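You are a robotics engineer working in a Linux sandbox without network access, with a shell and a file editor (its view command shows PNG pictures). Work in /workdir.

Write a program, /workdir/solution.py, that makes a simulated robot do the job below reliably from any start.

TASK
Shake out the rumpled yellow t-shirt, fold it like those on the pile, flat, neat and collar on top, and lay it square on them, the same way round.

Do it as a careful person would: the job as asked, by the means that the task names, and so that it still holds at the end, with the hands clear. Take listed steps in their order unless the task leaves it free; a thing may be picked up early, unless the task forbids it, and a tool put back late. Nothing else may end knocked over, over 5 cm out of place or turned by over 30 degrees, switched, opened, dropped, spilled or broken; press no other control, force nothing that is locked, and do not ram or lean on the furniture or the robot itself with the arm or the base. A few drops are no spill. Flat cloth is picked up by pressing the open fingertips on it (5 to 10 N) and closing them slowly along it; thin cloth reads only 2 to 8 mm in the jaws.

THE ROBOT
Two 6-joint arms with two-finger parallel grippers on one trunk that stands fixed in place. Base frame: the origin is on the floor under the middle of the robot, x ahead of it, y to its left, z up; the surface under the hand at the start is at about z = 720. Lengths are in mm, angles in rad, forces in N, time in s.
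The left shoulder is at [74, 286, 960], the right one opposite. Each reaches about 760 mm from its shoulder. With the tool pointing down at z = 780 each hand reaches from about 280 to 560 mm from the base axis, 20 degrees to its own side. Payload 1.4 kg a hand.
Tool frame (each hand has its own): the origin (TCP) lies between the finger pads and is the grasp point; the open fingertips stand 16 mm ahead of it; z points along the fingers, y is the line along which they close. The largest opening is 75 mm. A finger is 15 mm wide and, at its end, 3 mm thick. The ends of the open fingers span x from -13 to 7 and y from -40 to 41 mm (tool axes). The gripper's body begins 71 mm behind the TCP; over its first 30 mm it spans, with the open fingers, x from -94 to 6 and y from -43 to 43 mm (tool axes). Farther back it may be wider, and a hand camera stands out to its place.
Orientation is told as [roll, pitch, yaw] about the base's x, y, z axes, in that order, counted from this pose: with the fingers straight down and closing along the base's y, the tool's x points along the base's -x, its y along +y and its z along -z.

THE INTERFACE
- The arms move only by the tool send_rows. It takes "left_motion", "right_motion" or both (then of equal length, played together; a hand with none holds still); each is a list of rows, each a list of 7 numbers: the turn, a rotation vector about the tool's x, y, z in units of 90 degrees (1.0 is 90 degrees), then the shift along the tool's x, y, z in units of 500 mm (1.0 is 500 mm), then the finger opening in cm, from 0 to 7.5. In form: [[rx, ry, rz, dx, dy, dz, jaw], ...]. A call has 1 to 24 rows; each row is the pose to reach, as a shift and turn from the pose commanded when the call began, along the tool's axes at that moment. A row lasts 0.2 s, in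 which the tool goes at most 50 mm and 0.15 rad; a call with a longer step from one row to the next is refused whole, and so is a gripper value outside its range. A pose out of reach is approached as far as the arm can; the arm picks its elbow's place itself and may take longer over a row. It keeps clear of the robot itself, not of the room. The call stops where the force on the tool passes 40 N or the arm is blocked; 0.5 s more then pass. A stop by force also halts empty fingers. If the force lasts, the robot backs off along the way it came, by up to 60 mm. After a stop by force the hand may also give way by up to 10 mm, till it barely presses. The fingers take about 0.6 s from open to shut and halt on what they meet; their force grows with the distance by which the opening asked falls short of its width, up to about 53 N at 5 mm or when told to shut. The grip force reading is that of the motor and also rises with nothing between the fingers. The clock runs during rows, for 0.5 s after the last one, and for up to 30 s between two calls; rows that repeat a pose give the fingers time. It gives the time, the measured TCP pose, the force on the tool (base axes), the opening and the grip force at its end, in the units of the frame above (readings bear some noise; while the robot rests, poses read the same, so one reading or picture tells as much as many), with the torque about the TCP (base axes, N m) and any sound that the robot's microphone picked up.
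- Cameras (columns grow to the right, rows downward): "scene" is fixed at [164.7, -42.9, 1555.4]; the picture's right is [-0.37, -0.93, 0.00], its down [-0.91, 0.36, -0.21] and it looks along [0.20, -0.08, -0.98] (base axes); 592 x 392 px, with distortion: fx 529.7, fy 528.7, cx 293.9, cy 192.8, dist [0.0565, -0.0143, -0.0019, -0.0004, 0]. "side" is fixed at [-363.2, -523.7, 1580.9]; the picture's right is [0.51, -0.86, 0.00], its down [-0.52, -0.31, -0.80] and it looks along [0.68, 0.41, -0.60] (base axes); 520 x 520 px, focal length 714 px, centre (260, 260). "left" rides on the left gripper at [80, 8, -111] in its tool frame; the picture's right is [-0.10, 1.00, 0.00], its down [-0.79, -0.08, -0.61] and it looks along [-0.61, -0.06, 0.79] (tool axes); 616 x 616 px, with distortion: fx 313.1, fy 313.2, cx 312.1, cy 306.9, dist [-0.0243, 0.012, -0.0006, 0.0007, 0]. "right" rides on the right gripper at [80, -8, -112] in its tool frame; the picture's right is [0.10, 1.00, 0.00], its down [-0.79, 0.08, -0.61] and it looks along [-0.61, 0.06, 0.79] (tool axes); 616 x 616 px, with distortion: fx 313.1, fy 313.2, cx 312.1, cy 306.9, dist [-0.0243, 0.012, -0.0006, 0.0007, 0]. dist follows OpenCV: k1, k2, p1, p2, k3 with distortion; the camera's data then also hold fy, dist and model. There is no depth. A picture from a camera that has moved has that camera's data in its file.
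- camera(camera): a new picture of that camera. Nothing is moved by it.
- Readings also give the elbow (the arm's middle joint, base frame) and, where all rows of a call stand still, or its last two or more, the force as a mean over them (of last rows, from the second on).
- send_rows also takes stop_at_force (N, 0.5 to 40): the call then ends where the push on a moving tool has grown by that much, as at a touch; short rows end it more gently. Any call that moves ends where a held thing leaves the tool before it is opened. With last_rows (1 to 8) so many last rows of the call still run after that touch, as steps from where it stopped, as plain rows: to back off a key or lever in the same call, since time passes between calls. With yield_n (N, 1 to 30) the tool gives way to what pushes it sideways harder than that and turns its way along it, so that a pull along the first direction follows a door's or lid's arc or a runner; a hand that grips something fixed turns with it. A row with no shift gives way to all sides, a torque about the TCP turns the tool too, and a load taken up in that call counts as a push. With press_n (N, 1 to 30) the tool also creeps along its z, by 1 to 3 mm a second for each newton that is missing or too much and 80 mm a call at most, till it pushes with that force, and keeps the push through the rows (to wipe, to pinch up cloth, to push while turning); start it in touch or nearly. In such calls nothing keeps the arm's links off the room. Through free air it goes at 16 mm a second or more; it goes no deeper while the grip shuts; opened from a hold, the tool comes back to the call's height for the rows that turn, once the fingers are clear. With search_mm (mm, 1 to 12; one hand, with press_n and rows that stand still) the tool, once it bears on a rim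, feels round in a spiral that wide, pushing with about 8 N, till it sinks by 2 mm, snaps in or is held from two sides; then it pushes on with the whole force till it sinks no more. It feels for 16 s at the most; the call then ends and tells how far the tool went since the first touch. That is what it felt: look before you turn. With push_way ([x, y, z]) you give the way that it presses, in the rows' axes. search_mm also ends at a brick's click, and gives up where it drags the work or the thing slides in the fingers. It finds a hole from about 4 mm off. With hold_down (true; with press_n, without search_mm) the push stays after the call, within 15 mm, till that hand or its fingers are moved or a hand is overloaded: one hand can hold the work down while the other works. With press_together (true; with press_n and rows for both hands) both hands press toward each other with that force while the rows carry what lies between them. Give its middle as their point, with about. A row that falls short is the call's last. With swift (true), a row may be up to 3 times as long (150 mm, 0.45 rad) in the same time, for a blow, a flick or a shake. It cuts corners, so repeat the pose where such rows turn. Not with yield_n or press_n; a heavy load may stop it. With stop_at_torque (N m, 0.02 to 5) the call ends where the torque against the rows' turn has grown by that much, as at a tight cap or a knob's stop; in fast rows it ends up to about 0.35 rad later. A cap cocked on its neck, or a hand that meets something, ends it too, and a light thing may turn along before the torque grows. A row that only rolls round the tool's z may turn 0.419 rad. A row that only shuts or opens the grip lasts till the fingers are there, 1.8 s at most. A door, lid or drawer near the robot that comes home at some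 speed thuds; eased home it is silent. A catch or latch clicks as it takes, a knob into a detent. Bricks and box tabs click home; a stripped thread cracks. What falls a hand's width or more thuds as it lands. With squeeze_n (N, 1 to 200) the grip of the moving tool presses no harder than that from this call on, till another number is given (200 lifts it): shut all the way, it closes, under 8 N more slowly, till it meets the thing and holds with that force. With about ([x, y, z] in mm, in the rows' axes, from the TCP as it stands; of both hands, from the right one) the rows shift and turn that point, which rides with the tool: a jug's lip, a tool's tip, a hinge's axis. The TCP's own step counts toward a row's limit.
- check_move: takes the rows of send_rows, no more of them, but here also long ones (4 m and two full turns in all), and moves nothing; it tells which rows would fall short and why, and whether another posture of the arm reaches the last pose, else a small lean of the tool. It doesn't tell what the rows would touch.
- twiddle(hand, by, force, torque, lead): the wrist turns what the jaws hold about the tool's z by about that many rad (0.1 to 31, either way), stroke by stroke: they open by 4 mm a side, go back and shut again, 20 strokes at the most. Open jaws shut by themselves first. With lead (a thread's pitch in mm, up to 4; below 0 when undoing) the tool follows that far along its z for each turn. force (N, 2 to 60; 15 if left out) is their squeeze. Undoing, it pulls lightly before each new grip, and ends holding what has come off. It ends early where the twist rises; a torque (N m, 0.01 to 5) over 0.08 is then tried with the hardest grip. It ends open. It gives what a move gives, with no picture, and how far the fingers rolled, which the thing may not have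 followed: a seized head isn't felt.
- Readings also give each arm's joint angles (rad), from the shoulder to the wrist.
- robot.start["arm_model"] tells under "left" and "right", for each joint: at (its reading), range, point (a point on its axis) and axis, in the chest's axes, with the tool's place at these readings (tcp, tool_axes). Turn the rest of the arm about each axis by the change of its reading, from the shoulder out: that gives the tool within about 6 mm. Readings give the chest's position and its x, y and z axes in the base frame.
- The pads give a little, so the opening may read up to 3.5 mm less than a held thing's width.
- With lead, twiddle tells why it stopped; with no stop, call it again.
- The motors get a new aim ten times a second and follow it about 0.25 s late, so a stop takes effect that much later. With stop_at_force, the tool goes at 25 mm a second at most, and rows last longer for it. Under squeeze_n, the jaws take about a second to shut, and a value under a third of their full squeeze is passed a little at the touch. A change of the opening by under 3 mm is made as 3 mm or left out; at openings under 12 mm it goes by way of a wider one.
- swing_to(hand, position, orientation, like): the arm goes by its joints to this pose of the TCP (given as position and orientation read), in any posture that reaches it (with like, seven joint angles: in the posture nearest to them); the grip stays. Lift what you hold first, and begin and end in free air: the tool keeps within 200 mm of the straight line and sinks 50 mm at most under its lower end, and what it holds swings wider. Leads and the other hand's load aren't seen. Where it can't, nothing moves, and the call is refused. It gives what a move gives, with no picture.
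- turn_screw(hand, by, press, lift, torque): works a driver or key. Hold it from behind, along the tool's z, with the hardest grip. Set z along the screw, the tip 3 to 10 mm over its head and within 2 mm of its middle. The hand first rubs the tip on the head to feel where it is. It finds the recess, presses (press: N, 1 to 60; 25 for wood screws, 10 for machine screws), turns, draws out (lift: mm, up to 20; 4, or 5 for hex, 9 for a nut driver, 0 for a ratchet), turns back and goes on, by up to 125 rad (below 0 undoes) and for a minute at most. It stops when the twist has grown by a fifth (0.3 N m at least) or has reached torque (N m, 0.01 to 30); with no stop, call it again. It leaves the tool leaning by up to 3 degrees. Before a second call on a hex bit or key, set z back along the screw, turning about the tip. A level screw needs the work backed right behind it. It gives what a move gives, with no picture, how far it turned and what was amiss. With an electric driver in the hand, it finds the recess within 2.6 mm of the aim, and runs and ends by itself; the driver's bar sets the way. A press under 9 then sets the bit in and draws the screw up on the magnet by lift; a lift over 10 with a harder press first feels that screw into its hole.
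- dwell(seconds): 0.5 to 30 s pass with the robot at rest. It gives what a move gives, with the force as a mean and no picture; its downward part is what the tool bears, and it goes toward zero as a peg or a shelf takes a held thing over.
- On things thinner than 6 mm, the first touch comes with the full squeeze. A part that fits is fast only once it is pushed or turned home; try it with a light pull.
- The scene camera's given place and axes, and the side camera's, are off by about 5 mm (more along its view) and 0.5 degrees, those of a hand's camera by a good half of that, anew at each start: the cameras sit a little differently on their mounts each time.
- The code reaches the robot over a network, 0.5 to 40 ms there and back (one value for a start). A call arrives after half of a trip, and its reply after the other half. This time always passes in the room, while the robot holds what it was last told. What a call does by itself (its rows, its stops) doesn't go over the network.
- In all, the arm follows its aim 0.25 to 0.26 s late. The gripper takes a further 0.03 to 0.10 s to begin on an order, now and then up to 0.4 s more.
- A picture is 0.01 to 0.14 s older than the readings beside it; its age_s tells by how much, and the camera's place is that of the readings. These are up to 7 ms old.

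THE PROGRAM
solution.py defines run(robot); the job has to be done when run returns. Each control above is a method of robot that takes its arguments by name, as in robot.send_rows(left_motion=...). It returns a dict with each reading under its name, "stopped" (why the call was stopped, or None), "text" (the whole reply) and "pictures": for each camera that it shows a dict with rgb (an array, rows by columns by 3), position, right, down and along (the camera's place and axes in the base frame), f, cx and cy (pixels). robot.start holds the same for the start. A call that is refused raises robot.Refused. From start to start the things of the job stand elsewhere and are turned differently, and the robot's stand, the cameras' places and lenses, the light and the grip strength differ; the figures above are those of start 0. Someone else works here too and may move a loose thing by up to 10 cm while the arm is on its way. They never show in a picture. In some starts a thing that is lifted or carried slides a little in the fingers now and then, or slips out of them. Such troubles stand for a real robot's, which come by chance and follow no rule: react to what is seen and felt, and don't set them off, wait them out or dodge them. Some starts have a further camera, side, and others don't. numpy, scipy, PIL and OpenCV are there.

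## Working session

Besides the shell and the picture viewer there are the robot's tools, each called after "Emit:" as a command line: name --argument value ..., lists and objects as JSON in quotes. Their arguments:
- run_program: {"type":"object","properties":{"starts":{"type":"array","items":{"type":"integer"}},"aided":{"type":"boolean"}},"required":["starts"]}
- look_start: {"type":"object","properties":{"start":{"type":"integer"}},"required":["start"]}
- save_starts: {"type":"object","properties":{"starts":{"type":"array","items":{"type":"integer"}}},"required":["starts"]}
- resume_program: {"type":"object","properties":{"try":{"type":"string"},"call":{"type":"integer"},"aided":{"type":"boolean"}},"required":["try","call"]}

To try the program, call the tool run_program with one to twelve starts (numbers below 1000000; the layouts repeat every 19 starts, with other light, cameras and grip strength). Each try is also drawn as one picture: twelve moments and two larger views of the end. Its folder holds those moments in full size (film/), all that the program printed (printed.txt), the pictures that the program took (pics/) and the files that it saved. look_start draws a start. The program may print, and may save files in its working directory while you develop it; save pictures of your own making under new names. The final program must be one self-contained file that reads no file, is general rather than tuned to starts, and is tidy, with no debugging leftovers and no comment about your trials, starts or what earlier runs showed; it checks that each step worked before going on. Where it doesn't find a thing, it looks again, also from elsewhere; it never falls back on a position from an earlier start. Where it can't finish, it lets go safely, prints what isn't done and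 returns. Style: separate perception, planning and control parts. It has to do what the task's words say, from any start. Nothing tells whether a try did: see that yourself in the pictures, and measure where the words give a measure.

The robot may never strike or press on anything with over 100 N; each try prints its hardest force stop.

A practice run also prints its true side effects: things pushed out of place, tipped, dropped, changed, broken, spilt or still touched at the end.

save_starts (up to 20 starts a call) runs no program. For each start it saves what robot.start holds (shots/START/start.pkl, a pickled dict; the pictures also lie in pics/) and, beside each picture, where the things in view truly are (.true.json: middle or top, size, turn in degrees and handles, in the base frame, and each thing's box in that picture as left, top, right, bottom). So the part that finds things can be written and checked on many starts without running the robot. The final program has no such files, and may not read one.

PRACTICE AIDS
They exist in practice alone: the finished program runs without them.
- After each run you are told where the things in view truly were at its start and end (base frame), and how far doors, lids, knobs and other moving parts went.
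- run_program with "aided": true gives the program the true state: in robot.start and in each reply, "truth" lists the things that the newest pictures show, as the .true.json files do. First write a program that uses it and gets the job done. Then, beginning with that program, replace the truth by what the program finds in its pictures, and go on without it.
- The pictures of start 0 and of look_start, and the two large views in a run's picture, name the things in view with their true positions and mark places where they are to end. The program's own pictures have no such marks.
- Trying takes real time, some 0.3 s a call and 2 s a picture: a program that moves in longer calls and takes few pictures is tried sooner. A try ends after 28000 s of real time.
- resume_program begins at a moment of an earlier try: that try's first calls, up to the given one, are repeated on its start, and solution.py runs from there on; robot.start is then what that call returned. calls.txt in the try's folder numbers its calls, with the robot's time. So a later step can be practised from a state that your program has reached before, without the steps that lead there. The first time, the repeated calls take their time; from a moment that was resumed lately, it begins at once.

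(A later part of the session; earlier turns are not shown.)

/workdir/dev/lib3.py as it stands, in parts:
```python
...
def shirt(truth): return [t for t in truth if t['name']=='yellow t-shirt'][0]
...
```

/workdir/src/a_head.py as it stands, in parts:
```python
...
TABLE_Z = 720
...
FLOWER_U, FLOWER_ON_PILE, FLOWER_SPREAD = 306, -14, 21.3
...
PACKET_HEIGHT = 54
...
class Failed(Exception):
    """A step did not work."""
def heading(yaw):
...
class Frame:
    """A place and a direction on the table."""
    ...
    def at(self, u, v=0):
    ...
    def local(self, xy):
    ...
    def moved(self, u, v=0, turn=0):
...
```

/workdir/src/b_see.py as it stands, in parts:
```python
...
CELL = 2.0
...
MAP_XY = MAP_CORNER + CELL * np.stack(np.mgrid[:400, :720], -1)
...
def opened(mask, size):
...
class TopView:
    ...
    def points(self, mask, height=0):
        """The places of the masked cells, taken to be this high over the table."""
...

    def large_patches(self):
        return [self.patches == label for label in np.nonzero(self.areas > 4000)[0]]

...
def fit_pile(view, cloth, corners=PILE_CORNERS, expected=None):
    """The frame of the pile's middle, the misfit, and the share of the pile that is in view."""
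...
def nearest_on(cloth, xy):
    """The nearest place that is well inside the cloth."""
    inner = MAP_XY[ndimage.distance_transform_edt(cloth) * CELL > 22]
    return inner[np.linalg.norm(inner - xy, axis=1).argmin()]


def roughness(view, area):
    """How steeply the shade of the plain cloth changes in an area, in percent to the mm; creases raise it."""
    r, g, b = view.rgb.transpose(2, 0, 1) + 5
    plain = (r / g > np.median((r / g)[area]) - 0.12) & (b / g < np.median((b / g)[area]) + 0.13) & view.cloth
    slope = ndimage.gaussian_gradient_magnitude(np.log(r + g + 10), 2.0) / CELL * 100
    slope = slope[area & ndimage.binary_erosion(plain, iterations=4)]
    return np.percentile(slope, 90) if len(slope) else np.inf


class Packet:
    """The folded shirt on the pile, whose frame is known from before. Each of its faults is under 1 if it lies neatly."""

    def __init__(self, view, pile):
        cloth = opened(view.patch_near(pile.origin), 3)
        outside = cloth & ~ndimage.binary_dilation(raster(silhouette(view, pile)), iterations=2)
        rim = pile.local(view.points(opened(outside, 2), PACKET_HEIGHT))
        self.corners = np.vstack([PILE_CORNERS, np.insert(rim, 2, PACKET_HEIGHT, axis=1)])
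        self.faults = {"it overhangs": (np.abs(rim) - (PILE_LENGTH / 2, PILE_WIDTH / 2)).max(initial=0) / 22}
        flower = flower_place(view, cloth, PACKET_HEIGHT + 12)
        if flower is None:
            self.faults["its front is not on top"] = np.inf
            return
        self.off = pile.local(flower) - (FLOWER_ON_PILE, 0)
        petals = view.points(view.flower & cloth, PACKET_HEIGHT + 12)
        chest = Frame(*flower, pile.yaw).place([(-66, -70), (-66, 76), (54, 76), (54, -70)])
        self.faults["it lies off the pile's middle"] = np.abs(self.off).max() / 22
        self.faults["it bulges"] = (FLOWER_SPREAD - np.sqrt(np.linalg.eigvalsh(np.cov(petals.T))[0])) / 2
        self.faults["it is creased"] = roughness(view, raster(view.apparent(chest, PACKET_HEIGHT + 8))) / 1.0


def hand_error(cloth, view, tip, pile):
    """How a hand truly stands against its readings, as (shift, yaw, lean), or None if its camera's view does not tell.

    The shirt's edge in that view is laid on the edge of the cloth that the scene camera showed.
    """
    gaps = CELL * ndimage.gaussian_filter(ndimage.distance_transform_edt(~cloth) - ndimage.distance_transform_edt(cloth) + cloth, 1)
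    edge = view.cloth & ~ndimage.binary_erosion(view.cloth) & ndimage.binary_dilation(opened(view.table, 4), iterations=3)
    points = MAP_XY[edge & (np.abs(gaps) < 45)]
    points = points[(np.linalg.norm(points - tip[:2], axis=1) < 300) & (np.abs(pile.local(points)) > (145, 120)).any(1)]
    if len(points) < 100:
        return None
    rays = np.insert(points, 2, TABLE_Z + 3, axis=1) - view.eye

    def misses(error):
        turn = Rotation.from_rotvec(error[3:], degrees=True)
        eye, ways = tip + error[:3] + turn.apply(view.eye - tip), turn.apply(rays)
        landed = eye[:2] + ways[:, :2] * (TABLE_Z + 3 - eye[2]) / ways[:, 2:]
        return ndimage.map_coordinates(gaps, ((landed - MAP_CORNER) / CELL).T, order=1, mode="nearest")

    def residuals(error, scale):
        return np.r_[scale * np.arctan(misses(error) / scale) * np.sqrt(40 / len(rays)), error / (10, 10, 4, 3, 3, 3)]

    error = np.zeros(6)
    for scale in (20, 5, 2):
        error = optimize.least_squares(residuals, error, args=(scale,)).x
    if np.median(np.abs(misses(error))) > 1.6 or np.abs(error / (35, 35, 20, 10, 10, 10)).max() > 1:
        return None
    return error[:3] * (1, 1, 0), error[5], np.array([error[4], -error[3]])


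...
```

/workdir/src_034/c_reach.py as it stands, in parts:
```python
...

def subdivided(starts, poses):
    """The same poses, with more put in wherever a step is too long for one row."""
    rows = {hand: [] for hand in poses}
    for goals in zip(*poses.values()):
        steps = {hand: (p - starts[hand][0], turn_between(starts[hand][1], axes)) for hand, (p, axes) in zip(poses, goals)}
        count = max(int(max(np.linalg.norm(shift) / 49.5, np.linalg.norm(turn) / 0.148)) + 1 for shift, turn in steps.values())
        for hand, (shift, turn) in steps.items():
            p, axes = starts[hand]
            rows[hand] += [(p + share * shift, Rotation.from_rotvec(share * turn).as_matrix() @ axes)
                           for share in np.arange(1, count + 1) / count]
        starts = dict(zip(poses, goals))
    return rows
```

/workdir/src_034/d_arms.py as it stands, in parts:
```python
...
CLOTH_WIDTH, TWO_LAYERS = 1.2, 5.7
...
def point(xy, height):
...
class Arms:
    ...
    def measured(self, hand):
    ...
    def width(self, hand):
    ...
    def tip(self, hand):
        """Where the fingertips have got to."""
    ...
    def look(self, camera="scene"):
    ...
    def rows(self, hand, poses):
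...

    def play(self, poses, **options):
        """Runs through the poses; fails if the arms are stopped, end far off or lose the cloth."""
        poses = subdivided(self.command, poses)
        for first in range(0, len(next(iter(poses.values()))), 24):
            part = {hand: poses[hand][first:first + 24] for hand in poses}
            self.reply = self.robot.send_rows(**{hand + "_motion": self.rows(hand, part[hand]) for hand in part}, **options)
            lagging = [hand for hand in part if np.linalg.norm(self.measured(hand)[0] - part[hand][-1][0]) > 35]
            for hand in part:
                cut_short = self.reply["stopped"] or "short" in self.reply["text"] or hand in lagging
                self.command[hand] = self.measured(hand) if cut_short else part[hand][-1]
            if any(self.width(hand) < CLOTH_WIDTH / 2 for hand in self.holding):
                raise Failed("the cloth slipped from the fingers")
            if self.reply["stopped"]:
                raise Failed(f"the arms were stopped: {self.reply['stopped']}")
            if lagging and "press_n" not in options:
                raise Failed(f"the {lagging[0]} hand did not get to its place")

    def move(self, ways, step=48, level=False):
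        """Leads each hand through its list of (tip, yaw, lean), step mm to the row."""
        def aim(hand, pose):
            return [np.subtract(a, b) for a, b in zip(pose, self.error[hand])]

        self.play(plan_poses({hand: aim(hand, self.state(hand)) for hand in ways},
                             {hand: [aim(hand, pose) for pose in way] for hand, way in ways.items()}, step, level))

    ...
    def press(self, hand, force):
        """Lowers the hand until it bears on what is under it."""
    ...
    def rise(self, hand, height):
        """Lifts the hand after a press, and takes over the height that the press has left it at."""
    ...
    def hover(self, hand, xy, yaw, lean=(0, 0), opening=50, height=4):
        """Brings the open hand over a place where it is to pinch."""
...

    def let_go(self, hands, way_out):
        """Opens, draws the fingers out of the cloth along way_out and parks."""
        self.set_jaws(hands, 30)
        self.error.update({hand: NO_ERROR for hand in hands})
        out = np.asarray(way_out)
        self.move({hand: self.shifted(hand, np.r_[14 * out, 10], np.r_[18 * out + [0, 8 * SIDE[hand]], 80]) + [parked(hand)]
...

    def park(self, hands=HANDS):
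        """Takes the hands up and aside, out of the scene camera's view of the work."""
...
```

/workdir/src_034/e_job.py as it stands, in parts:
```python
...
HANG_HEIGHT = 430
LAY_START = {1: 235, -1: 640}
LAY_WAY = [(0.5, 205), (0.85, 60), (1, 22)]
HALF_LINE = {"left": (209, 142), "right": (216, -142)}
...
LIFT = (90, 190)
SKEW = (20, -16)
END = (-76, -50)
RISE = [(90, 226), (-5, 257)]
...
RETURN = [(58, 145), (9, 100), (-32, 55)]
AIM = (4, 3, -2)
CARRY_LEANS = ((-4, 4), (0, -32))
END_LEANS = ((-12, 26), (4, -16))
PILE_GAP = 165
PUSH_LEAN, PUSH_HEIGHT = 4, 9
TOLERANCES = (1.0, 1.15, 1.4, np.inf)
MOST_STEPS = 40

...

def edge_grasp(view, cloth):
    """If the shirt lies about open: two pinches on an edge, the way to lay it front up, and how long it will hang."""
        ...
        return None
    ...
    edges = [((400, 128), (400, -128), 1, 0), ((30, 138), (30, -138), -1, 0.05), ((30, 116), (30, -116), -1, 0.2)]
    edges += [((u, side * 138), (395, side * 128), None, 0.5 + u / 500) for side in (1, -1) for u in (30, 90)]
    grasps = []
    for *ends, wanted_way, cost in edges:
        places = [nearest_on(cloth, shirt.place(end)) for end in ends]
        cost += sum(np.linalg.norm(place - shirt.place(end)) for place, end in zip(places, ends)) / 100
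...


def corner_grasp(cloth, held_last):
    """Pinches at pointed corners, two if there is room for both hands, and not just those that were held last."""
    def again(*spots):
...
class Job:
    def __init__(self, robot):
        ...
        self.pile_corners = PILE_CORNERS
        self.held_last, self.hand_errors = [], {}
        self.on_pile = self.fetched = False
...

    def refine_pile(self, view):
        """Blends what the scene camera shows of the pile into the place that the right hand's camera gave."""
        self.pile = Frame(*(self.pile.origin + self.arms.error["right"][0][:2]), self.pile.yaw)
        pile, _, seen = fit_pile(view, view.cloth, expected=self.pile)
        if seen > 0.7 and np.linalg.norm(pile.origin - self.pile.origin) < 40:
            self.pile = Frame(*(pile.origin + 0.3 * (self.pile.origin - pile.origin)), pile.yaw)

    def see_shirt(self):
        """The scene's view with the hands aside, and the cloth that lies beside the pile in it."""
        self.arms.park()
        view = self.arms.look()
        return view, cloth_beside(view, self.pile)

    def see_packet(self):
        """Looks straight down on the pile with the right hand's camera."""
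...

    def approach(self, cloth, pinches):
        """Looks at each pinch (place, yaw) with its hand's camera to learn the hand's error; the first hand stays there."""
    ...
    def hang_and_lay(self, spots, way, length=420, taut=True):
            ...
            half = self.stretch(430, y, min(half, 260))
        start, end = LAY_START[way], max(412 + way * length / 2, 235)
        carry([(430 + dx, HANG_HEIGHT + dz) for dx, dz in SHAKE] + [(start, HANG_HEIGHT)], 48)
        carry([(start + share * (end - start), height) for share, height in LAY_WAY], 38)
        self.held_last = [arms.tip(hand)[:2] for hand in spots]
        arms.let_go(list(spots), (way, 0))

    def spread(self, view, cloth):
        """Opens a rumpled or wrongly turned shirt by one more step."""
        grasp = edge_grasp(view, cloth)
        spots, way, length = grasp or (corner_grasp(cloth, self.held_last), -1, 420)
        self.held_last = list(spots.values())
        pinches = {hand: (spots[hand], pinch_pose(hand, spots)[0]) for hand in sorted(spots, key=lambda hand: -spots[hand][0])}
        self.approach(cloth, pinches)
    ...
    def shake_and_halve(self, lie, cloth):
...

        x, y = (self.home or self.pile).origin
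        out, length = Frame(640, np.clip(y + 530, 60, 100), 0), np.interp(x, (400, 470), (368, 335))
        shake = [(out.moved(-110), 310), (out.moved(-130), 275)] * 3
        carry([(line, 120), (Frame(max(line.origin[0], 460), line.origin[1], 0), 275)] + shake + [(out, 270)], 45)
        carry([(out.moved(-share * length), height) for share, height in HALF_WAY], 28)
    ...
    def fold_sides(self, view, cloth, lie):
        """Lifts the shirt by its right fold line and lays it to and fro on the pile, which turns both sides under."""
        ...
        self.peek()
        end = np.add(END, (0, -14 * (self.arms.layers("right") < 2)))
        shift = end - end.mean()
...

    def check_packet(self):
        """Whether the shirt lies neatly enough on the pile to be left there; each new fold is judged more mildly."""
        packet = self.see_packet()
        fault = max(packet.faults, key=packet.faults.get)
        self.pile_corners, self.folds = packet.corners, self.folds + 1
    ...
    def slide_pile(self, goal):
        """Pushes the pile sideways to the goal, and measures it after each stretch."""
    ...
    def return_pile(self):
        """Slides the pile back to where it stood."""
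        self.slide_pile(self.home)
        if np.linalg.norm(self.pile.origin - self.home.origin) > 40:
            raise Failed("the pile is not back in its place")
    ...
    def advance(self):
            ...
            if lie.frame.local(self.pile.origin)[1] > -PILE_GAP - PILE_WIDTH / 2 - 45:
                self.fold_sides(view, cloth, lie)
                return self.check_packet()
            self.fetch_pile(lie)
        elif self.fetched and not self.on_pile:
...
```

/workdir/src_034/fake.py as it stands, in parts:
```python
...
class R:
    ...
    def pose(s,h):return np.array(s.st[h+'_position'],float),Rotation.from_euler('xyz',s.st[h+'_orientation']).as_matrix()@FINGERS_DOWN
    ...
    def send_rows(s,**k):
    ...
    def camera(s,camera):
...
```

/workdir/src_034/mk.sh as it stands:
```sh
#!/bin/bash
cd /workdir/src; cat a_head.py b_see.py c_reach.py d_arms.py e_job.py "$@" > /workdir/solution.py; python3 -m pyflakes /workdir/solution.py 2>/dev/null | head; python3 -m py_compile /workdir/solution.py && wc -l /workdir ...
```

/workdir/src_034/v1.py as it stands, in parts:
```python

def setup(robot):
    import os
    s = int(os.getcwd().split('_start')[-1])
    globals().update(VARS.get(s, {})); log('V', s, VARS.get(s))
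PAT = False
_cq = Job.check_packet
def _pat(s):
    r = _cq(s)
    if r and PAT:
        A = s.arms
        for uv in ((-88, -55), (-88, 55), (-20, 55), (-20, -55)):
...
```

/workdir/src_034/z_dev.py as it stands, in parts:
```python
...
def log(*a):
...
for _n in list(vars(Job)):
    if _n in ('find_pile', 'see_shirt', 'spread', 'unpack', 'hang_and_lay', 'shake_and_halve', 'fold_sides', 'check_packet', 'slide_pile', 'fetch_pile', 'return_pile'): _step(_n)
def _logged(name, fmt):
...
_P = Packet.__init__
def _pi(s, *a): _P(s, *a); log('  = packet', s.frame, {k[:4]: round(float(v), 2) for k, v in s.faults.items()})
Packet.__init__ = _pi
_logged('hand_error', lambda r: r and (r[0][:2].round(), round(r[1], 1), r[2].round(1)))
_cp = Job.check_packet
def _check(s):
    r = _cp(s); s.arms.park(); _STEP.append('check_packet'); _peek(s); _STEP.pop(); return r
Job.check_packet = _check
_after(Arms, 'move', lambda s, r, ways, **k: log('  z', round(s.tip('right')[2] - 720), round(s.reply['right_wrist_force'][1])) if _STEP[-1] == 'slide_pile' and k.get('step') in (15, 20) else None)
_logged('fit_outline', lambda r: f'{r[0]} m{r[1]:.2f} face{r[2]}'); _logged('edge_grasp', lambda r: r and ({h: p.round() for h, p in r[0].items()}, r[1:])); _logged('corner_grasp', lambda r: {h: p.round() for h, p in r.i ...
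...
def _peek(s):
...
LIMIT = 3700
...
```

View /workdir/m1.png

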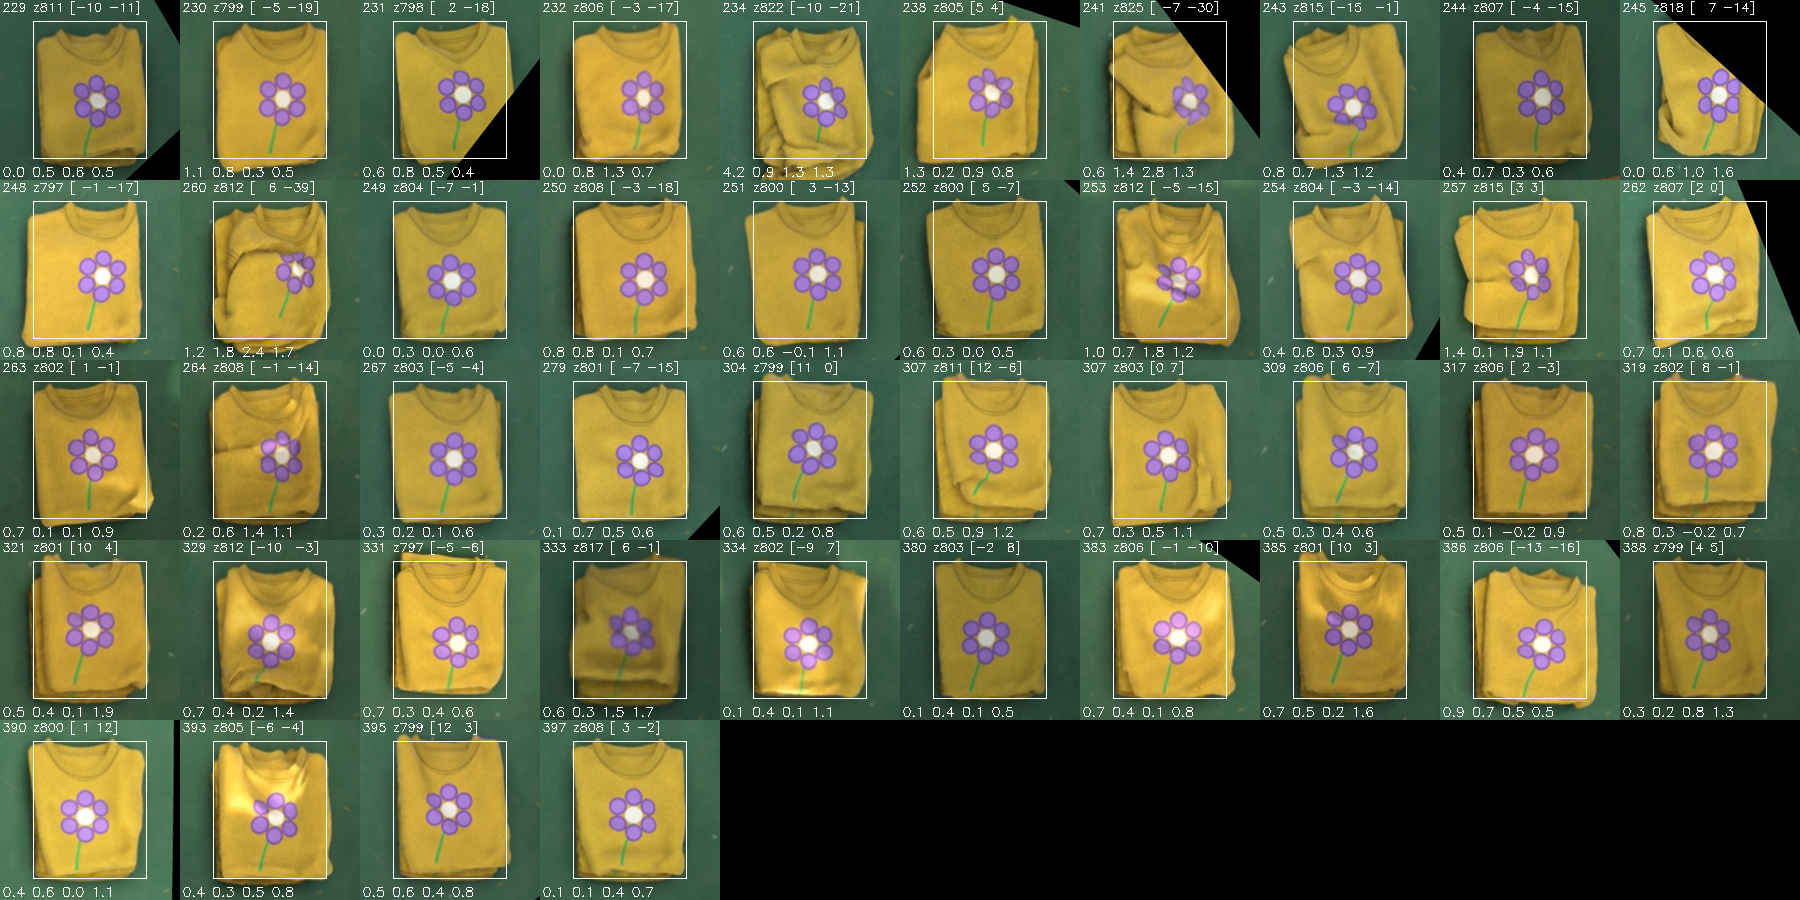

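```bash
cd /workdir/src; python3 - <<'E'
def sub(f,*pairs):
    s=open(f).read()
    for a,b in pairs:
        assert s.count(a)==1,(f,a,s.count(a))
        s=s.replace(a,b)
    open(f,'w').write(s)
def cut(f,a,b,new=''):
    s=open(f).read();i=s.index(a);j=s.index(b,i);open(f,'w').write(s[:i]+new+s[j:])
cut('b_see.py','def roughness','class Packet')
cut('b_see.py','        self.off = pile.local','\n\ndef hand_error','''        petals = view.points(view.flower & cloth, PACKET_HEIGHT + 12)
        self.faults["it lies off the pile's middle"] = np.abs(pile.local(flower) - (FLOWER_ON_PILE, 0)).max() / 24
        self.faults["it bulges"] = (FLOWER_SPREAD - np.sqrt(np.linalg.eigvalsh(np.cov(petals.T))[0])) / 2.6
''')
sub('b_see.py',('.max(initial=0) / 22}','.max(initial=0) / 26}'),
('''    inner = MAP_XY[ndimage.distance_transform_edt(cloth) * CELL > 22]
''','''    depth = ndimage.distance_transform_edt(cloth) * CELL
    inner = MAP_XY[depth >= min(23, depth.max())]
'''),
('''    def large_patches(self):''','''    def table_start(self):
        """The nearest x at which the table is seen."""
        return MAP_XY[opened(self.table, 5)][:, 0].min(initial=300)

    def large_patches(self):'''))
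sub('c_reach.py',('def subdivided(starts, poses):','def subdivided(starts, poses, pace=1.0):'),
('np.linalg.norm(turn) / 0.148)) + 1','np.linalg.norm(turn) / 0.148) / pace) + 1'))
cut('d_arms.py','    def play(','    def move(','''    def send(self, poses, options):
        """Sends one call's rows; returns the hands that ended far from their last pose."""
        try:
            self.reply = self.robot.send_rows(**{hand + "_motion": self.rows(hand, poses[hand]) for hand in poses}, **options)
        except self.robot.Refused as refusal:
            raise Failed(f"a move was refused: {refusal}") from refusal
        lagging = [hand for hand in poses if np.linalg.norm(self.measured(hand)[0] - poses[hand][-1][0]) > 35]
        for hand in poses:
            cut_short = self.reply["stopped"] or "short" in self.reply["text"] or hand in lagging
            self.command[hand] = self.measured(hand) if cut_short else poses[hand][-1]
        return lagging

    def in_free_air(self, hand):
        return self.tip(hand)[2] > TABLE_Z + 140 and np.linalg.norm(self.reply[hand + "_wrist_force"]) < 12

    def play(self, poses, pace=1.0, **options):
        """Runs through the poses; fails if the arms are stopped, end far off or lose the cloth.

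        A stop in free air, after which no force is left, may come from the joints: the rest is then run once more slowly.
        """
        poses = subdivided(self.command, poses, pace)
        for first in range(0, len(next(iter(poses.values()))), 24):
            part = {hand: poses[hand][first:first + 24] for hand in poses}
            lagging = self.send(part, options)
            if any(self.width(hand) < CLOTH_WIDTH / 2 for hand in self.holding):
                raise Failed("the cloth slipped from the fingers")
            if self.reply["stopped"] and pace == 1 and all(map(self.in_free_air, poses)):
                done = first + np.argmin(sum(np.linalg.norm([p - self.command[hand][0] for p, _ in part[hand]], axis=1) for hand in part))
                return self.play({hand: poses[hand][done:] for hand in poses}, pace=0.5)
            if self.reply["stopped"]:
                raise Failed(f"the arms were stopped: {self.reply['stopped']}")
            if lagging and "press_n" not in options:
                raise Failed(f"the {lagging[0]} hand did not get to its place")

''')
sub('d_arms.py',('''    def let_go(self''','''    def pat(self, hand, xy, yaw, height):
        """Presses the open fingertips lightly on what lies at about this height, and lifts them again."""
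        self.hover(hand, xy, yaw, opening=60, height=height + 11)
        self.move({hand: [(point(xy, height), yaw, (0, 0))]}, step=25)
        self.press(hand, 8)
        self.rise(hand, 45)

    def let_go(self'''))
cut('e_job.py','    def refine_pile','    def see_shirt','''    def refine_pile(self, view):
        """Measures the pile in the scene's view, against which the hands' errors are known."""
        self.pile = Frame(*(self.pile.origin + self.arms.error["right"][0][:2]), self.pile.yaw)
        pile, _, seen = fit_pile(view, view.cloth, expected=self.pile)
        if seen > 0.7 and np.linalg.norm(pile.origin - self.pile.origin) < 50:
            self.pile = pile

''')
cut('e_job.py','    def see_packet','    def approach')
sub('e_job.py',
('LAY_START = {1: 235, -1: 640}\n',''),
('SKEW = (20, -16)','SKEW = (24, -16)'),('END = (-76, -50)','END = (-73, -50)'),('AIM = (4, 3, -2)','AIM = (5, 7, -2)'),
('-14 * (self.arms','-6 * (self.arms'),
('PILE_GAP = 165','PATS = [(-85, -48), (-85, 48), (-15, 48), (55, 48), (55, -48), (-15, -48)]\nPILE_GAP = 165'),
('PUSH_LEAN, PUSH_HEIGHT = 4, 9','PUSH_LEAN, PUSH_HEIGHT, PUSH_DRIFT = 4, 9, 12'),
('TOLERANCES = (1.0, 1.15, 1.4, np.inf)\nMOST_STEPS = 40','TOLERANCES = (1.0, 1.2, np.inf)\nMOST_STEPS = 36'),
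('def edge_grasp(view, cloth):','def edge_grasp(view, cloth, usable):'),
('None, 0.5 + u / 500) for side','None, 0.4 + u / 500 + 0.8 * heading(shirt.yaw)[1] ** 2)\n              for side'),
('places = [nearest_on(cloth, shirt','places = [nearest_on(usable, shirt'),
('self.held_last, self.hand_errors = [], {}','self.nearest = 235\n        self.held_last, self.missed, self.hand_errors = [], [], {}'),
('''        view = self.arms.look()
        return view''','''        view = self.arms.look()
        self.nearest = max(235, view.table_start() + 40)
        return view'''),
('''        start, end = LAY_START[way], max(412 + way * length / 2, 235)
''','''        start = self.nearest if way > 0 else min(self.nearest + 405, 670)
        end = self.nearest + max(177 + way * length / 2, 0)
'''),
('''        self.held_last = [arms.tip(hand)[:2] for hand in spots]
''','''        self.held_last, self.missed = [arms.tip(hand)[:2] for hand in spots], []
'''),
('''        grasp = edge_grasp(view, cloth)
        spots, way, length = grasp or (corner_grasp(cloth, self.held_last), -1, 420)
        self.held_last = list(spots.values())
''','''        usable = cloth & (MAP_XY[..., 0] > self.nearest - 50)
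        for spot in self.missed:
            usable &= np.linalg.norm(MAP_XY - spot, axis=-1) > 35
        if usable.sum() * CELL ** 2 < 3000:
            raise Failed("no part of the shirt is left to take it by")
        grasp = edge_grasp(view, cloth, usable)
        spots, way, length = grasp or (corner_grasp(usable, self.held_last), -1, 420)
        self.missed += spots.values()
'''),
('''        x, y = (self.home or self.pile).origin
        out, length = Frame(640, np.clip(y + 530, 60, 100), 0), np.interp(x, (400, 470), (368, 335))
''','''        out = Frame(640, np.clip((self.home or self.pile).origin[1] + 530, 60, 100), 0)
        length = 640 - max(272, self.nearest + 10)
'''),
('Frame(max(line.origin[0], 460), line.origin[1], 0)','Frame(465, line.origin[1], 0)'),
('''        packet = self.see_packet()
''','''        self.arms.park()
        packet = Packet(self.arms.look(), self.pile)
'''),
('''    def check_packet(self):''','''    def flatten(self):
        """Pats the folded shirt flat."""
        self.arms.error["right"] = self.hand_errors["right"]
        for uv in PATS:
            self.arms.pat("right", self.pile.at(*uv), self.pile.yaw, PACKET_HEIGHT + 10)

    def check_packet(self):'''),
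('''                self.fold_sides(view, cloth, lie)
''','''                self.fold_sides(view, cloth, lie)
                self.flatten()
'''),
('''        self.slide_pile(self.home)
        if np.linalg.norm(self.pile.origin - self.home.origin) > 40:''','''        self.slide_pile(self.home.moved(-PUSH_DRIFT))
        if np.linalg.norm(self.pile.origin - self.home.origin) > 40:'''),
)
sub('z_dev.py',("'fold_sides', 'check_packet'","'fold_sides', 'flatten', 'check_packet'"),
("log('  = packet', s.frame, {k[:4]:","log('  = packet', {k[3:9]:"),
("""_cp = Job.check_packet
def _check(s):
    r = _cp(s); s.arms.park(); _STEP.append('check_packet'); _peek(s); _STEP.pop(); return r
Job.check_packet = _check
""","""_fl = Job.flatten
def _flatten(s):
    _STEP.append('unpatted'); _peek(s); _STEP.pop(); _fl(s); s.arms.park(); _STEP.append('check_packet')
    if 'side' in s.arms.robot.start['pictures']: s.arms.robot.camera(camera='side')
    _STEP.pop()
Job.flatten = _flatten
"""))
open('v1.py','w').write('''
def setup(robot):
    import os
    s = int(os.getcwd().split('_start')[-1])
    globals().update(VARS.get(s, {})); log('V', s, VARS.get(s))
A = dict(TAG='A', TOLERANCES=(99, 99), LIMIT=2000)
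H = dict(TAG='H', TOLERANCES=(99, 99), LIMIT=2900)
R = dict(TAG='R', TOLERANCES=(0, 99))
VARS = {**{s: A for s in range(399, 436)}, **{s: H for s in (436, 455)}, 1: globals()[__import__('os').environ.get('V', 'A')]}
''')
E
sed -i 's/if .check_packet. in l or .patted. in l/X/; s/(.check_packet. in l or .patted. in l)/("check_packet" in l or "patted" in l)/' ../dev/tr.py
bash mk.sh z_dev.py v1.py; V=R python3 fake.py "((190,-10,-2),(371,-388,0))" 2>&1 | tail; grep -v "^PIC\|^z\|^\[" /tmp/fk_start1/log.txt | cut -c1-150 | head -50
```

```text
1133 /workdir/solution.py
Fold 1 is not quite neat: it bulges
Fold 2 is not quite neat: it bulges
F(353,-388,0.0) 319.30000000000035
V 1 {'TAG': 'R', 'TOLERANCES': (0, 99)}
> 1 find_pile real 0
= fit_pile F(375,-388,0.0) m0.019 s1.00
= fit_pile F(465,-100,3.5) m0.011 s0.19
> 4 see_shirt real 0
= read_lie Lie0 F(190,-10,-2.0) e0 m0.000 fl[306 -0]
> 5 shake_and_halve Lie0 F(190,-10,-2.0) e0 m0.000 fl[306 -0] real 1
= hand_error (array([0., 0]), np.float64(-0.0), array([0 , 0.1]))
= hand_error (array([-1., 0]), np.float64(-0.0), array([-0.1, 0 ]))
= has_moved False
> 28 see_shirt real 1
= read_lie Lie1 F(86,58,0.0) e207 m0.000 fl[308 1]
> 29 fetch_pile Lie1 F(86,58,0.0) e207 m0.000 fl[308 1] real 1
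= fit_pile F(373,-384,-1.9) m0.000 s0.44
> 32 slide_pile F(375,-201,0.0) real 2
= fit_pile F(374,-393,1.8) m0.004 s0.45
= fit_pile F(370,-293,1.9) m0.001 s0.39
= fit_pile F(374,-198,1.2) m0.004 s0.38
> 51 see_shirt real 2
= read_lie Lie1 F(86,58,0.0) e206 m0.000 fl[308 1]
> 53 fold_sides Lie1 F(86,58,0.0) e206 m0.000 fl[308 1] real 2
= hand_error (array([1., -0]), np.float64(0.0), array([0.5, 0.1]))
= hand_error (array([4., -1]), np.float64(0.2), array([1.2, -0.2]))
= has_moved False
= fit_pile F(376,-195,2.0) m0.133 s1.00
= refined_pile F(376,-195,2.0)
> 87 flatten real 3
> 113 check_packet real 3
= packet {'overha': 0.47, 'lies o': 0.24, 'bulges': 1.16}
PRINT Fold 1 is not quite neat: it bulges
> 114 see_shirt real 3
> 115 unpack real 3
> 125 hang_and_lay 1 330 real 3
> 131 see_shirt real 3
= read_lie Lie0 F(200,90,0.0) e0 m0.000 fl[306 -1]
> 132 return_pile real 3
> 132 slide_pile F(361,-384,-1.9) real 3
= fit_pile F(373,-190,-2.3) m0.001 s0.46
= fit_pile F(364,-289,-1.3) m0.002 s0.41
= fit_pile F(362,-386,0.3) m0.013 s0.39
> 151 see_shirt real 4
= read_lie Lie0 F(200,90,0.0) e0 m0.000 fl[306 -1]
> 153 shake_and_halve Lie0 F(200,90,0.0) e0 m0.000 fl[306 -1] real 4
= hand_error (array([-1., -0]), np.float64(-0.2), array([-0.2, 0.1]))
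= hand_error (array([-1., 0]), np.float64(0.1), array([-0.2, 0.1]))
= has_moved False
> 176 see_shirt real 5
= read_lie Lie1 F(86,58,0.0) e207 m0.000 fl[308 1]
> 177 fetch_pile Lie1 F(86,58,0.0) e207 m0.000 fl[308 1] real 5
> 177 slide_pile F(375,-201,0.0) real 5
```

```bash
cd /workdir/src; sed -i 's/^                self.flatten()$/                self.attempt(self.flatten)/' e_job.py; bash mk.sh z_dev.py v1.py; V=A python3 fake.py "((326,-96,-1),(471,-488,0))" 2>&1 | tail -4
```

```text
1133 /workdir/solution.py
Fold 1 is not quite neat: it bulges
F(457,-484,0.0) 164.59999999999982
```

Emit:
run_program --starts '[400,401,403,405,406,408,410,411,413,415,436,455]' --aided true

```text
start 400: the program ran to its end; ended at 204 s after 147 calls; force stops 0; side effects: none; picture: runs/035_start400/film.png
truly, at the start (base frame, mm): yellow t-shirt middle [421.0, 15.0, 722.0], its own corners (two of the hem, then the upper outer ends) [[183.0, 172.0, 722.0], [197.0, -161.0, 722.0], [546.0, -232.0, 722.0], [525.0, 272.0, 723.0]], the middle of its top edge [624.0, 23.0, 722.0], 100% lying open; folded yellow t-shirt middle [371.0, -388.0, 751.0], turned -89.0 degrees; folded yellow t-shirt middle [369.0, -385.0, 730.0], turned -91.0 degrees; checked tea towel middle [364.0, 460.0, 733.0], its own corners [[203.0, 354.0, 721.0], [487.0, 313.0, 721.0], [517.0, 566.0, 721.0], [240.0, 579.0, 721.0]], 48% lying open
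truly, at the end (base frame, mm): yellow t-shirt middle [371.0, -384.0, 773.0], its own corners (two of the hem, then the upper outer ends) [[455.0, -378.0, 763.0], [457.0, -419.0, 763.0], [379.0, -346.0, 771.0], [438.0, -388.0, 763.0]], the middle of its top edge [488.0, -390.0, 763.0], 29% lying open; folded yellow t-shirt middle [383.0, -381.0, 751.0], turned -90.0 degrees; checked tea towel middle [364.0, 460.0, 733.0], its own corners [[203.0, 354.0, 721.0], [487.0, 313.0, 721.0], [517.0, 566.0, 721.0], [240.0, 579.0, 721.0]], 48% lying open; folded yellow t-shirt middle [380.0, -383.0, 730.0], turned -90.0 degrees

start 401: the program ran to its end; ended at 214 s after 154 calls; force stops 0; side effects: none; picture: runs/035_start401/film.png
truly, at the start (base frame, mm): yellow t-shirt middle [428.0, -19.0, 722.0], its own corners (two of the hem, then the upper outer ends) [[202.0, 154.0, 722.0], [192.0, -179.0, 722.0], [535.0, -275.0, 722.0], [550.0, 229.0, 723.0]], the middle of its top edge [631.0, -25.0, 722.0], 100% lying open; folded yellow t-shirt middle [371.0, -438.0, 751.0], turned -89.0 degrees; folded yellow t-shirt middle [369.0, -435.0, 730.0], turned -91.0 degrees; checked tea towel middle [364.0, 410.0, 733.0], its own corners [[203.0, 304.0, 721.0], [487.0, 263.0, 721.0], [517.0, 516.0, 721.0], [240.0, 529.0, 721.0]], 48% lying open
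truly, at the end (base frame, mm): yellow t-shirt middle [380.0, -431.0, 773.0], its own corners (two of the hem, then the upper outer ends) [[467.0, -446.0, 763.0], [480.0, -470.0, 763.0], [380.0, -407.0, 776.0], [443.0, -393.0, 763.0]], the middle of its top edge [491.0, -409.0, 763.0], 27% lying open; folded yellow t-shirt middle [391.0, -435.0, 751.0], turned -88.0 degrees; checked tea towel middle [364.0, 410.0, 733.0], its own corners [[203.0, 304.0, 721.0], [483.0, 262.0, 721.0], [517.0, 516.0, 721.0], [240.0, 529.0, 721.0]], 48% lying open; folded yellow t-shirt middle [392.0, -433.0, 730.0], turned -88.0 degrees
Trouble: the right hand did not get to its place

start 403: the program ran to its end; ended at 207 s after 156 calls; force stops 0; side effects: none; picture: runs/035_start403/film.png
truly, at the start (base frame, mm): yellow t-shirt middle [456.0, -31.0, 722.0], its own corners (two of the hem, then the upper outer ends) [[216.0, 123.0, 722.0], [234.0, -209.0, 722.0], [584.0, -277.0, 723.0], [557.0, 227.0, 723.0]], the middle of its top edge [659.0, -20.0, 722.0], 100% lying open; folded yellow t-shirt middle [421.0, -438.0, 751.0], turned -89.0 degrees; checked tea towel middle [414.0, 410.0, 733.0], its own corners [[253.0, 304.0, 721.0], [537.0, 263.0, 721.0], [567.0, 516.0, 721.0], [290.0, 529.0, 721.0]], 48% lying open; folded yellow t-shirt middle [419.0, -435.0, 730.0], turned -91.0 degrees
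truly, at the end (base frame, mm): yellow t-shirt middle [428.0, -438.0, 773.0], its own corners (two of the hem, then the upper outer ends) [[506.0, -450.0, 772.0], [488.0, -491.0, 767.0], [440.0, -410.0, 774.0], [509.0, -433.0, 763.0]], the middle of its top edge [544.0, -428.0, 766.0], 29% lying open; folded yellow t-shirt middle [433.0, -433.0, 751.0], turned -89.0 degrees; checked tea towel middle [414.0, 410.0, 733.0], its own corners [[253.0, 304.0, 721.0], [537.0, 263.0, 721.0], [567.0, 516.0, 721.0], [290.0, 529.0, 721.0]], 48% lying open; folded yellow t-shirt middle [433.0, -434.0, 730.0], turned -89.0 degrees

start 405: the program ran to its end; ended at 233 s after 173 calls; force stops 0; side effects: none; picture: runs/035_start405/film.png
truly, at the start (base frame, mm): yellow t-shirt middle [396.0, 24.0, 722.0], its own corners (two of the hem, then the upper outer ends) [[161.0, 185.0, 722.0], [169.0, -148.0, 722.0], [517.0, -225.0, 723.0], [505.0, 279.0, 723.0]], the middle of its top edge [599.0, 29.0, 722.0], 100% lying open; folded yellow t-shirt middle [371.0, -388.0, 751.0], turned -89.0 degrees; folded yellow t-shirt middle [369.0, -385.0, 730.0], turned -91.0 degrees; checked tea towel middle [364.0, 460.0, 733.0], its own corners [[203.0, 354.0, 721.0], [487.0, 313.0, 721.0], [517.0, 566.0, 721.0], [240.0, 579.0, 721.0]], 48% lying open
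truly, at the end (base frame, mm): yellow t-shirt middle [350.0, -400.0, 774.0], its own corners (two of the hem, then the upper outer ends) [[412.0, -423.0, 766.0], [425.0, -431.0, 763.0], [357.0, -370.0, 777.0], [413.0, -392.0, 763.0]], the middle of its top edge [456.0, -392.0, 763.0], 27% lying open; folded yellow t-shirt middle [369.0, -386.0, 751.0], turned -90.0 degrees; folded yellow t-shirt middle [367.0, -386.0, 730.0], turned -91.0 degrees; checked tea towel middle [364.0, 460.0, 733.0], its own corners [[203.0, 354.0, 721.0], [486.0, 313.0, 721.0], [517.0, 566.0, 721.0], [240.0, 579.0, 721.0]], 48% lying open
Trouble: the left hand did not get to its place
Fold 1 is not quite neat: it bulges

start 406: the program ran to its end; ended at 215 s after 152 calls; force stops 0; side effects: none; picture: runs/035_start406/film.png
truly, at the start (base frame, mm): yellow t-shirt middle [403.0, -28.0, 722.0], its own corners (two of the hem, then the upper outer ends) [[169.0, 135.0, 722.0], [174.0, -198.0, 722.0], [522.0, -279.0, 723.0], [514.0, 226.0, 723.0]], the middle of its top edge [606.0, -25.0, 722.0], 100% lying open; folded yellow t-shirt middle [371.0, -438.0, 751.0], turned -89.0 degrees; folded yellow t-shirt middle [369.0, -435.0, 730.0], turned -91.0 degrees; checked tea towel middle [364.0, 410.0, 733.0], its own corners [[203.0, 304.0, 721.0], [487.0, 263.0, 721.0], [517.0, 516.0, 721.0], [240.0, 529.0, 721.0]], 48% lying open
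truly, at the end (base frame, mm): yellow t-shirt middle [367.0, -442.0, 774.0], its own corners (two of the hem, then the upper outer ends) [[428.0, -457.0, 763.0], [452.0, -491.0, 764.0], [384.0, -412.0, 772.0], [392.0, -430.0, 762.0]], the middle of its top edge [486.0, -434.0, 763.0], 27% lying open; folded yellow t-shirt middle [392.0, -432.0, 751.0], turned -90.0 degrees; checked tea towel middle [364.0, 409.0, 733.0], its own corners [[203.0, 304.0, 721.0], [464.0, 253.0, 721.0], [521.0, 516.0, 721.0], [240.0, 529.0, 721.0]], 49% lying open; folded yellow t-shirt middle [391.0, -430.0, 730.0], turned -89.0 degrees
Trouble: the right hand did not get to its place

start 408: the program ran to its end; ended at 218 s after 153 calls; force stops 0; side effects: none; picture: runs/035_start408/film.png
truly, at the start (base frame, mm): yellow t-shirt middle [437.0, -45.0, 722.0], its own corners (two of the hem, then the upper outer ends) [[205.0, 121.0, 722.0], [206.0, -212.0, 722.0], [553.0, -297.0, 723.0], [551.0, 208.0, 723.0]], the middle of its top edge [640.0, -45.0, 722.0], 100% lying open; folded yellow t-shirt middle [371.0, -438.0, 751.0], turned -89.0 degrees; folded yellow t-shirt middle [369.0, -435.0, 730.0], turned -91.0 degrees; checked tea towel middle [364.0, 410.0, 733.0], its own corners [[203.0, 304.0, 721.0], [487.0, 263.0, 721.0], [517.0, 516.0, 721.0], [240.0, 529.0, 721.0]], 48% lying open
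truly, at the end (base frame, mm): yellow t-shirt middle [377.0, -447.0, 773.0], its own corners (two of the hem, then the upper outer ends) [[451.0, -443.0, 769.0], [446.0, -498.0, 768.0], [394.0, -424.0, 773.0], [448.0, -437.0, 762.0]], the middle of its top edge [498.0, -432.0, 763.0], 29% lying open; folded yellow t-shirt middle [390.0, -434.0, 751.0], turned -90.0 degrees; checked tea towel middle [364.0, 410.0, 733.0], its own corners [[203.0, 304.0, 721.0], [481.0, 261.0, 721.0], [517.0, 516.0, 721.0], [240.0, 529.0, 721.0]], 48% lying open; folded yellow t-shirt middle [387.0, -437.0, 730.0], turned -90.0 degrees

start 410: the program ran to its end; ended at 228 s after 167 calls; force stops 0; side effects: none; picture: runs/035_start410/film.png
truly, at the start (base frame, mm): yellow t-shirt middle [554.0, -95.0, 722.0], its own corners (two of the hem, then the upper outer ends) [[325.0, 74.0, 722.0], [321.0, -259.0, 722.0], [666.0, -349.0, 723.0], [672.0, 156.0, 723.0]], the middle of its top edge [757.0, -98.0, 722.0], 100% lying open; folded yellow t-shirt middle [471.0, -488.0, 751.0], turned -89.0 degrees; folded yellow t-shirt middle [469.0, -485.0, 730.0], turned -91.0 degrees; checked tea towel middle [464.0, 360.0, 733.0], its own corners [[303.0, 254.0, 721.0], [587.0, 213.0, 721.0], [617.0, 466.0, 721.0], [340.0, 479.0, 721.0]], 48% lying open
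truly, at the end (base frame, mm): yellow t-shirt middle [455.0, -473.0, 774.0], its own corners (two of the hem, then the upper outer ends) [[512.0, -487.0, 763.0], [548.0, -515.0, 763.0], [465.0, -444.0, 778.0], [501.0, -410.0, 763.0]], the middle of its top edge [577.0, -473.0, 763.0], 28% lying open; folded yellow t-shirt middle [471.0, -479.0, 751.0], turned -90.0 degrees; folded yellow t-shirt middle [469.0, -481.0, 730.0], turned -91.0 degrees; checked tea towel middle [464.0, 360.0, 733.0], its own corners [[303.0, 254.0, 721.0], [587.0, 213.0, 721.0], [617.0, 466.0, 721.0], [340.0, 479.0, 721.0]], 48% lying open
Trouble: the right hand did not get to its place

start 411: the program ran to its end; ended at 216 s after 157 calls; force stops 0; side effects: none; picture: runs/035_start411/film.png
truly, at the start (base frame, mm): yellow t-shirt middle [384.0, -42.0, 722.0], its own corners (two of the hem, then the upper outer ends) [[154.0, 126.0, 722.0], [152.0, -207.0, 722.0], [497.0, -295.0, 723.0], [500.0, 209.0, 723.0]], the middle of its top edge [587.0, -43.0, 722.0], 100% lying open; folded yellow t-shirt middle [371.0, -438.0, 751.0], turned -89.0 degrees; folded yellow t-shirt middle [369.0, -435.0, 730.0], turned -91.0 degrees; checked tea towel middle [364.0, 410.0, 733.0], its own corners [[203.0, 304.0, 721.0], [487.0, 263.0, 721.0], [517.0, 516.0, 721.0], [240.0, 529.0, 721.0]], 48% lying open
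truly, at the end (base frame, mm): yellow t-shirt middle [372.0, -421.0, 773.0], its own corners (two of the hem, then the upper outer ends) [[455.0, -413.0, 774.0], [461.0, -449.0, 763.0], [381.0, -385.0, 772.0], [457.0, -407.0, 763.0]], the middle of its top edge [484.0, -420.0, 763.0], 28% lying open; folded yellow t-shirt middle [384.0, -427.0, 751.0], turned -89.0 degrees; checked tea towel middle [364.0, 410.0, 733.0], its own corners [[203.0, 304.0, 721.0], [482.0, 262.0, 721.0], [517.0, 516.0, 721.0], [240.0, 529.0, 721.0]], 48% lying open; folded yellow t-shirt middle [383.0, -427.0, 730.0], turned -89.0 degrees

start 413: the program ran to its end; ended at 215 s after 159 calls; force stops 0; side effects: none; picture: runs/035_start413/film.png
truly, at the start (base frame, mm): yellow t-shirt middle [394.0, -85.0, 722.0], its own corners (two of the hem, then the upper outer ends) [[168.0, 88.0, 722.0], [157.0, -244.0, 722.0], [501.0, -341.0, 723.0], [516.0, 163.0, 723.0]], the middle of its top edge [597.0, -91.0, 722.0], 100% lying open; folded yellow t-shirt middle [371.0, -488.0, 751.0], turned -89.0 degrees; folded yellow t-shirt middle [369.0, -485.0, 730.0], turned -91.0 degrees; checked tea towel middle [364.0, 360.0, 733.0], its own corners [[203.0, 254.0, 721.0], [487.0, 214.0, 721.0], [517.0, 467.0, 721.0], [239.0, 479.0, 721.0]], 48% lying open
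truly, at the end (base frame, mm): yellow t-shirt middle [374.0, -475.0, 773.0], its own corners (two of the hem, then the upper outer ends) [[469.0, -466.0, 763.0], [461.0, -502.0, 763.0], [371.0, -437.0, 779.0], [431.0, -377.0, 742.0]], the middle of its top edge [490.0, -469.0, 764.0], 29% lying open; folded yellow t-shirt middle [383.0, -479.0, 751.0], turned -87.0 degrees; checked tea towel middle [363.0, 359.0, 733.0], its own corners [[203.0, 254.0, 721.0], [453.0, 201.0, 721.0], [521.0, 466.0, 721.0], [239.0, 479.0, 721.0]], 49% lying open; folded yellow t-shirt middle [383.0, -476.0, 730.0], turned -87.0 degrees
Trouble: the right hand did not get to its place

start 415: the program ran to its end; ended at 203 s after 143 calls; force stops 0; side effects: none; picture: runs/035_start415/film.png
truly, at the start (base frame, mm): yellow t-shirt middle [546.0, 68.0, 722.0], its own corners (two of the hem, then the upper outer ends) [[301.0, 214.0, 722.0], [330.0, -118.0, 722.0], [682.0, -173.0, 723.0], [639.0, 330.0, 723.0]], the middle of its top edge [748.0, 86.0, 722.0], 100% lying open; folded yellow t-shirt middle [471.0, -338.0, 751.0], turned -89.0 degrees; folded yellow t-shirt middle [469.0, -335.0, 730.0], turned -91.0 degrees; checked tea towel middle [464.0, 510.0, 733.0], its own corners [[303.0, 404.0, 721.0], [587.0, 363.0, 721.0], [617.0, 616.0, 721.0], [340.0, 629.0, 721.0]], 48% lying open
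truly, at the end (base frame, mm): yellow t-shirt middle [450.0, -327.0, 773.0], its own corners (two of the hem, then the upper outer ends) [[511.0, -343.0, 775.0], [523.0, -358.0, 771.0], [452.0, -274.0, 771.0], [526.0, -324.0, 763.0]], the middle of its top edge [569.0, -336.0, 763.0], 29% lying open; folded yellow t-shirt middle [456.0, -327.0, 751.0], turned -87.0 degrees; folded yellow t-shirt middle [462.0, -328.0, 730.0], turned -89.0 degrees; checked tea towel middle [464.0, 510.0, 733.0], its own corners [[303.0, 404.0, 721.0], [587.0, 363.0, 721.0], [617.0, 616.0, 721.0], [340.0, 629.0, 721.0]], 48% lying open
Trouble: the right hand did not get to its place

start 436: the program ran to its end; ended at 463 s after 298 calls; force stops 0; side effects: none; picture: runs/035_start436/film.png
truly, at the start (base frame, mm): yellow t-shirt middle [302.0, 144.0, 747.0], its own corners (two of the hem, then the upper outer ends) [[294.0, 137.0, 721.0], [351.0, 153.0, 721.0], [390.0, 163.0, 722.0], [213.0, 121.0, 721.0]], the middle of its top edge [403.0, 108.0, 723.0], 24% lying open; folded yellow t-shirt middle [371.0, -388.0, 751.0], turned -89.0 degrees; folded yellow t-shirt middle [369.0, -385.0, 730.0], turned -91.0 degrees; checked tea towel middle [364.0, 460.0, 733.0], its own corners [[203.0, 354.0, 721.0], [487.0, 313.0, 721.0], [517.0, 566.0, 721.0], [240.0, 579.0, 721.0]], 48% lying open
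truly, at the end (base frame, mm): yellow t-shirt middle [301.0, -13.0, 730.0], its own corners (two of the hem, then the upper outer ends) [[518.0, 144.0, 722.0], [439.0, -156.0, 731.0], [222.0, -199.0, 743.0], [242.0, 187.0, 735.0]], the middle of its top edge [278.0, -55.0, 731.0], 59% lying open; folded yellow t-shirt middle [371.0, -388.0, 751.0], turned -89.0 degrees; folded yellow t-shirt middle [369.0, -385.0, 730.0], turned -91.0 degrees; checked tea towel middle [364.0, 460.0, 733.0], its own corners [[203.0, 354.0, 721.0], [487.0, 313.0, 721.0], [517.0, 566.0, 721.0], [240.0, 579.0, 721.0]], 48% lying open

start 455: the program ran to its end; ended at 446 s after 287 calls; force stops 0; side effects: none; picture: runs/035_start455/film.png
truly, at the start (base frame, mm): yellow t-shirt middle [302.0, 144.0, 747.0], its own corners (two of the hem, then the upper outer ends) [[294.0, 137.0, 721.0], [351.0, 153.0, 721.0], [390.0, 163.0, 722.0], [213.0, 121.0, 721.0]], the middle of its top edge [403.0, 108.0, 723.0], 24% lying open; folded yellow t-shirt middle [371.0, -388.0, 751.0], turned -89.0 degrees; folded yellow t-shirt middle [369.0, -385.0, 730.0], turned -91.0 degrees; checked tea towel middle [364.0, 460.0, 733.0], its own corners [[203.0, 354.0, 721.0], [487.0, 313.0, 721.0], [517.0, 566.0, 721.0], [240.0, 579.0, 721.0]], 48% lying open
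truly, at the end (base frame, mm): yellow t-shirt middle [308.0, 6.0, 728.0], its own corners (two of the hem, then the upper outer ends) [[515.0, 157.0, 722.0], [484.0, -156.0, 729.0], [200.0, -208.0, 742.0], [249.0, 230.0, 726.0]], the middle of its top edge [303.0, -13.0, 726.0], 68% lying open; folded yellow t-shirt middle [371.0, -388.0, 751.0], turned -89.0 degrees; checked tea towel middle [364.0, 460.0, 733.0], its own corners [[203.0, 354.0, 721.0], [487.0, 313.0, 721.0], [517.0, 566.0, 721.0], [240.0, 579.0, 721.0]], 48% lying open; folded yellow t-shirt middle [369.0, -385.0, 730.0], turned -91.0 degrees
```

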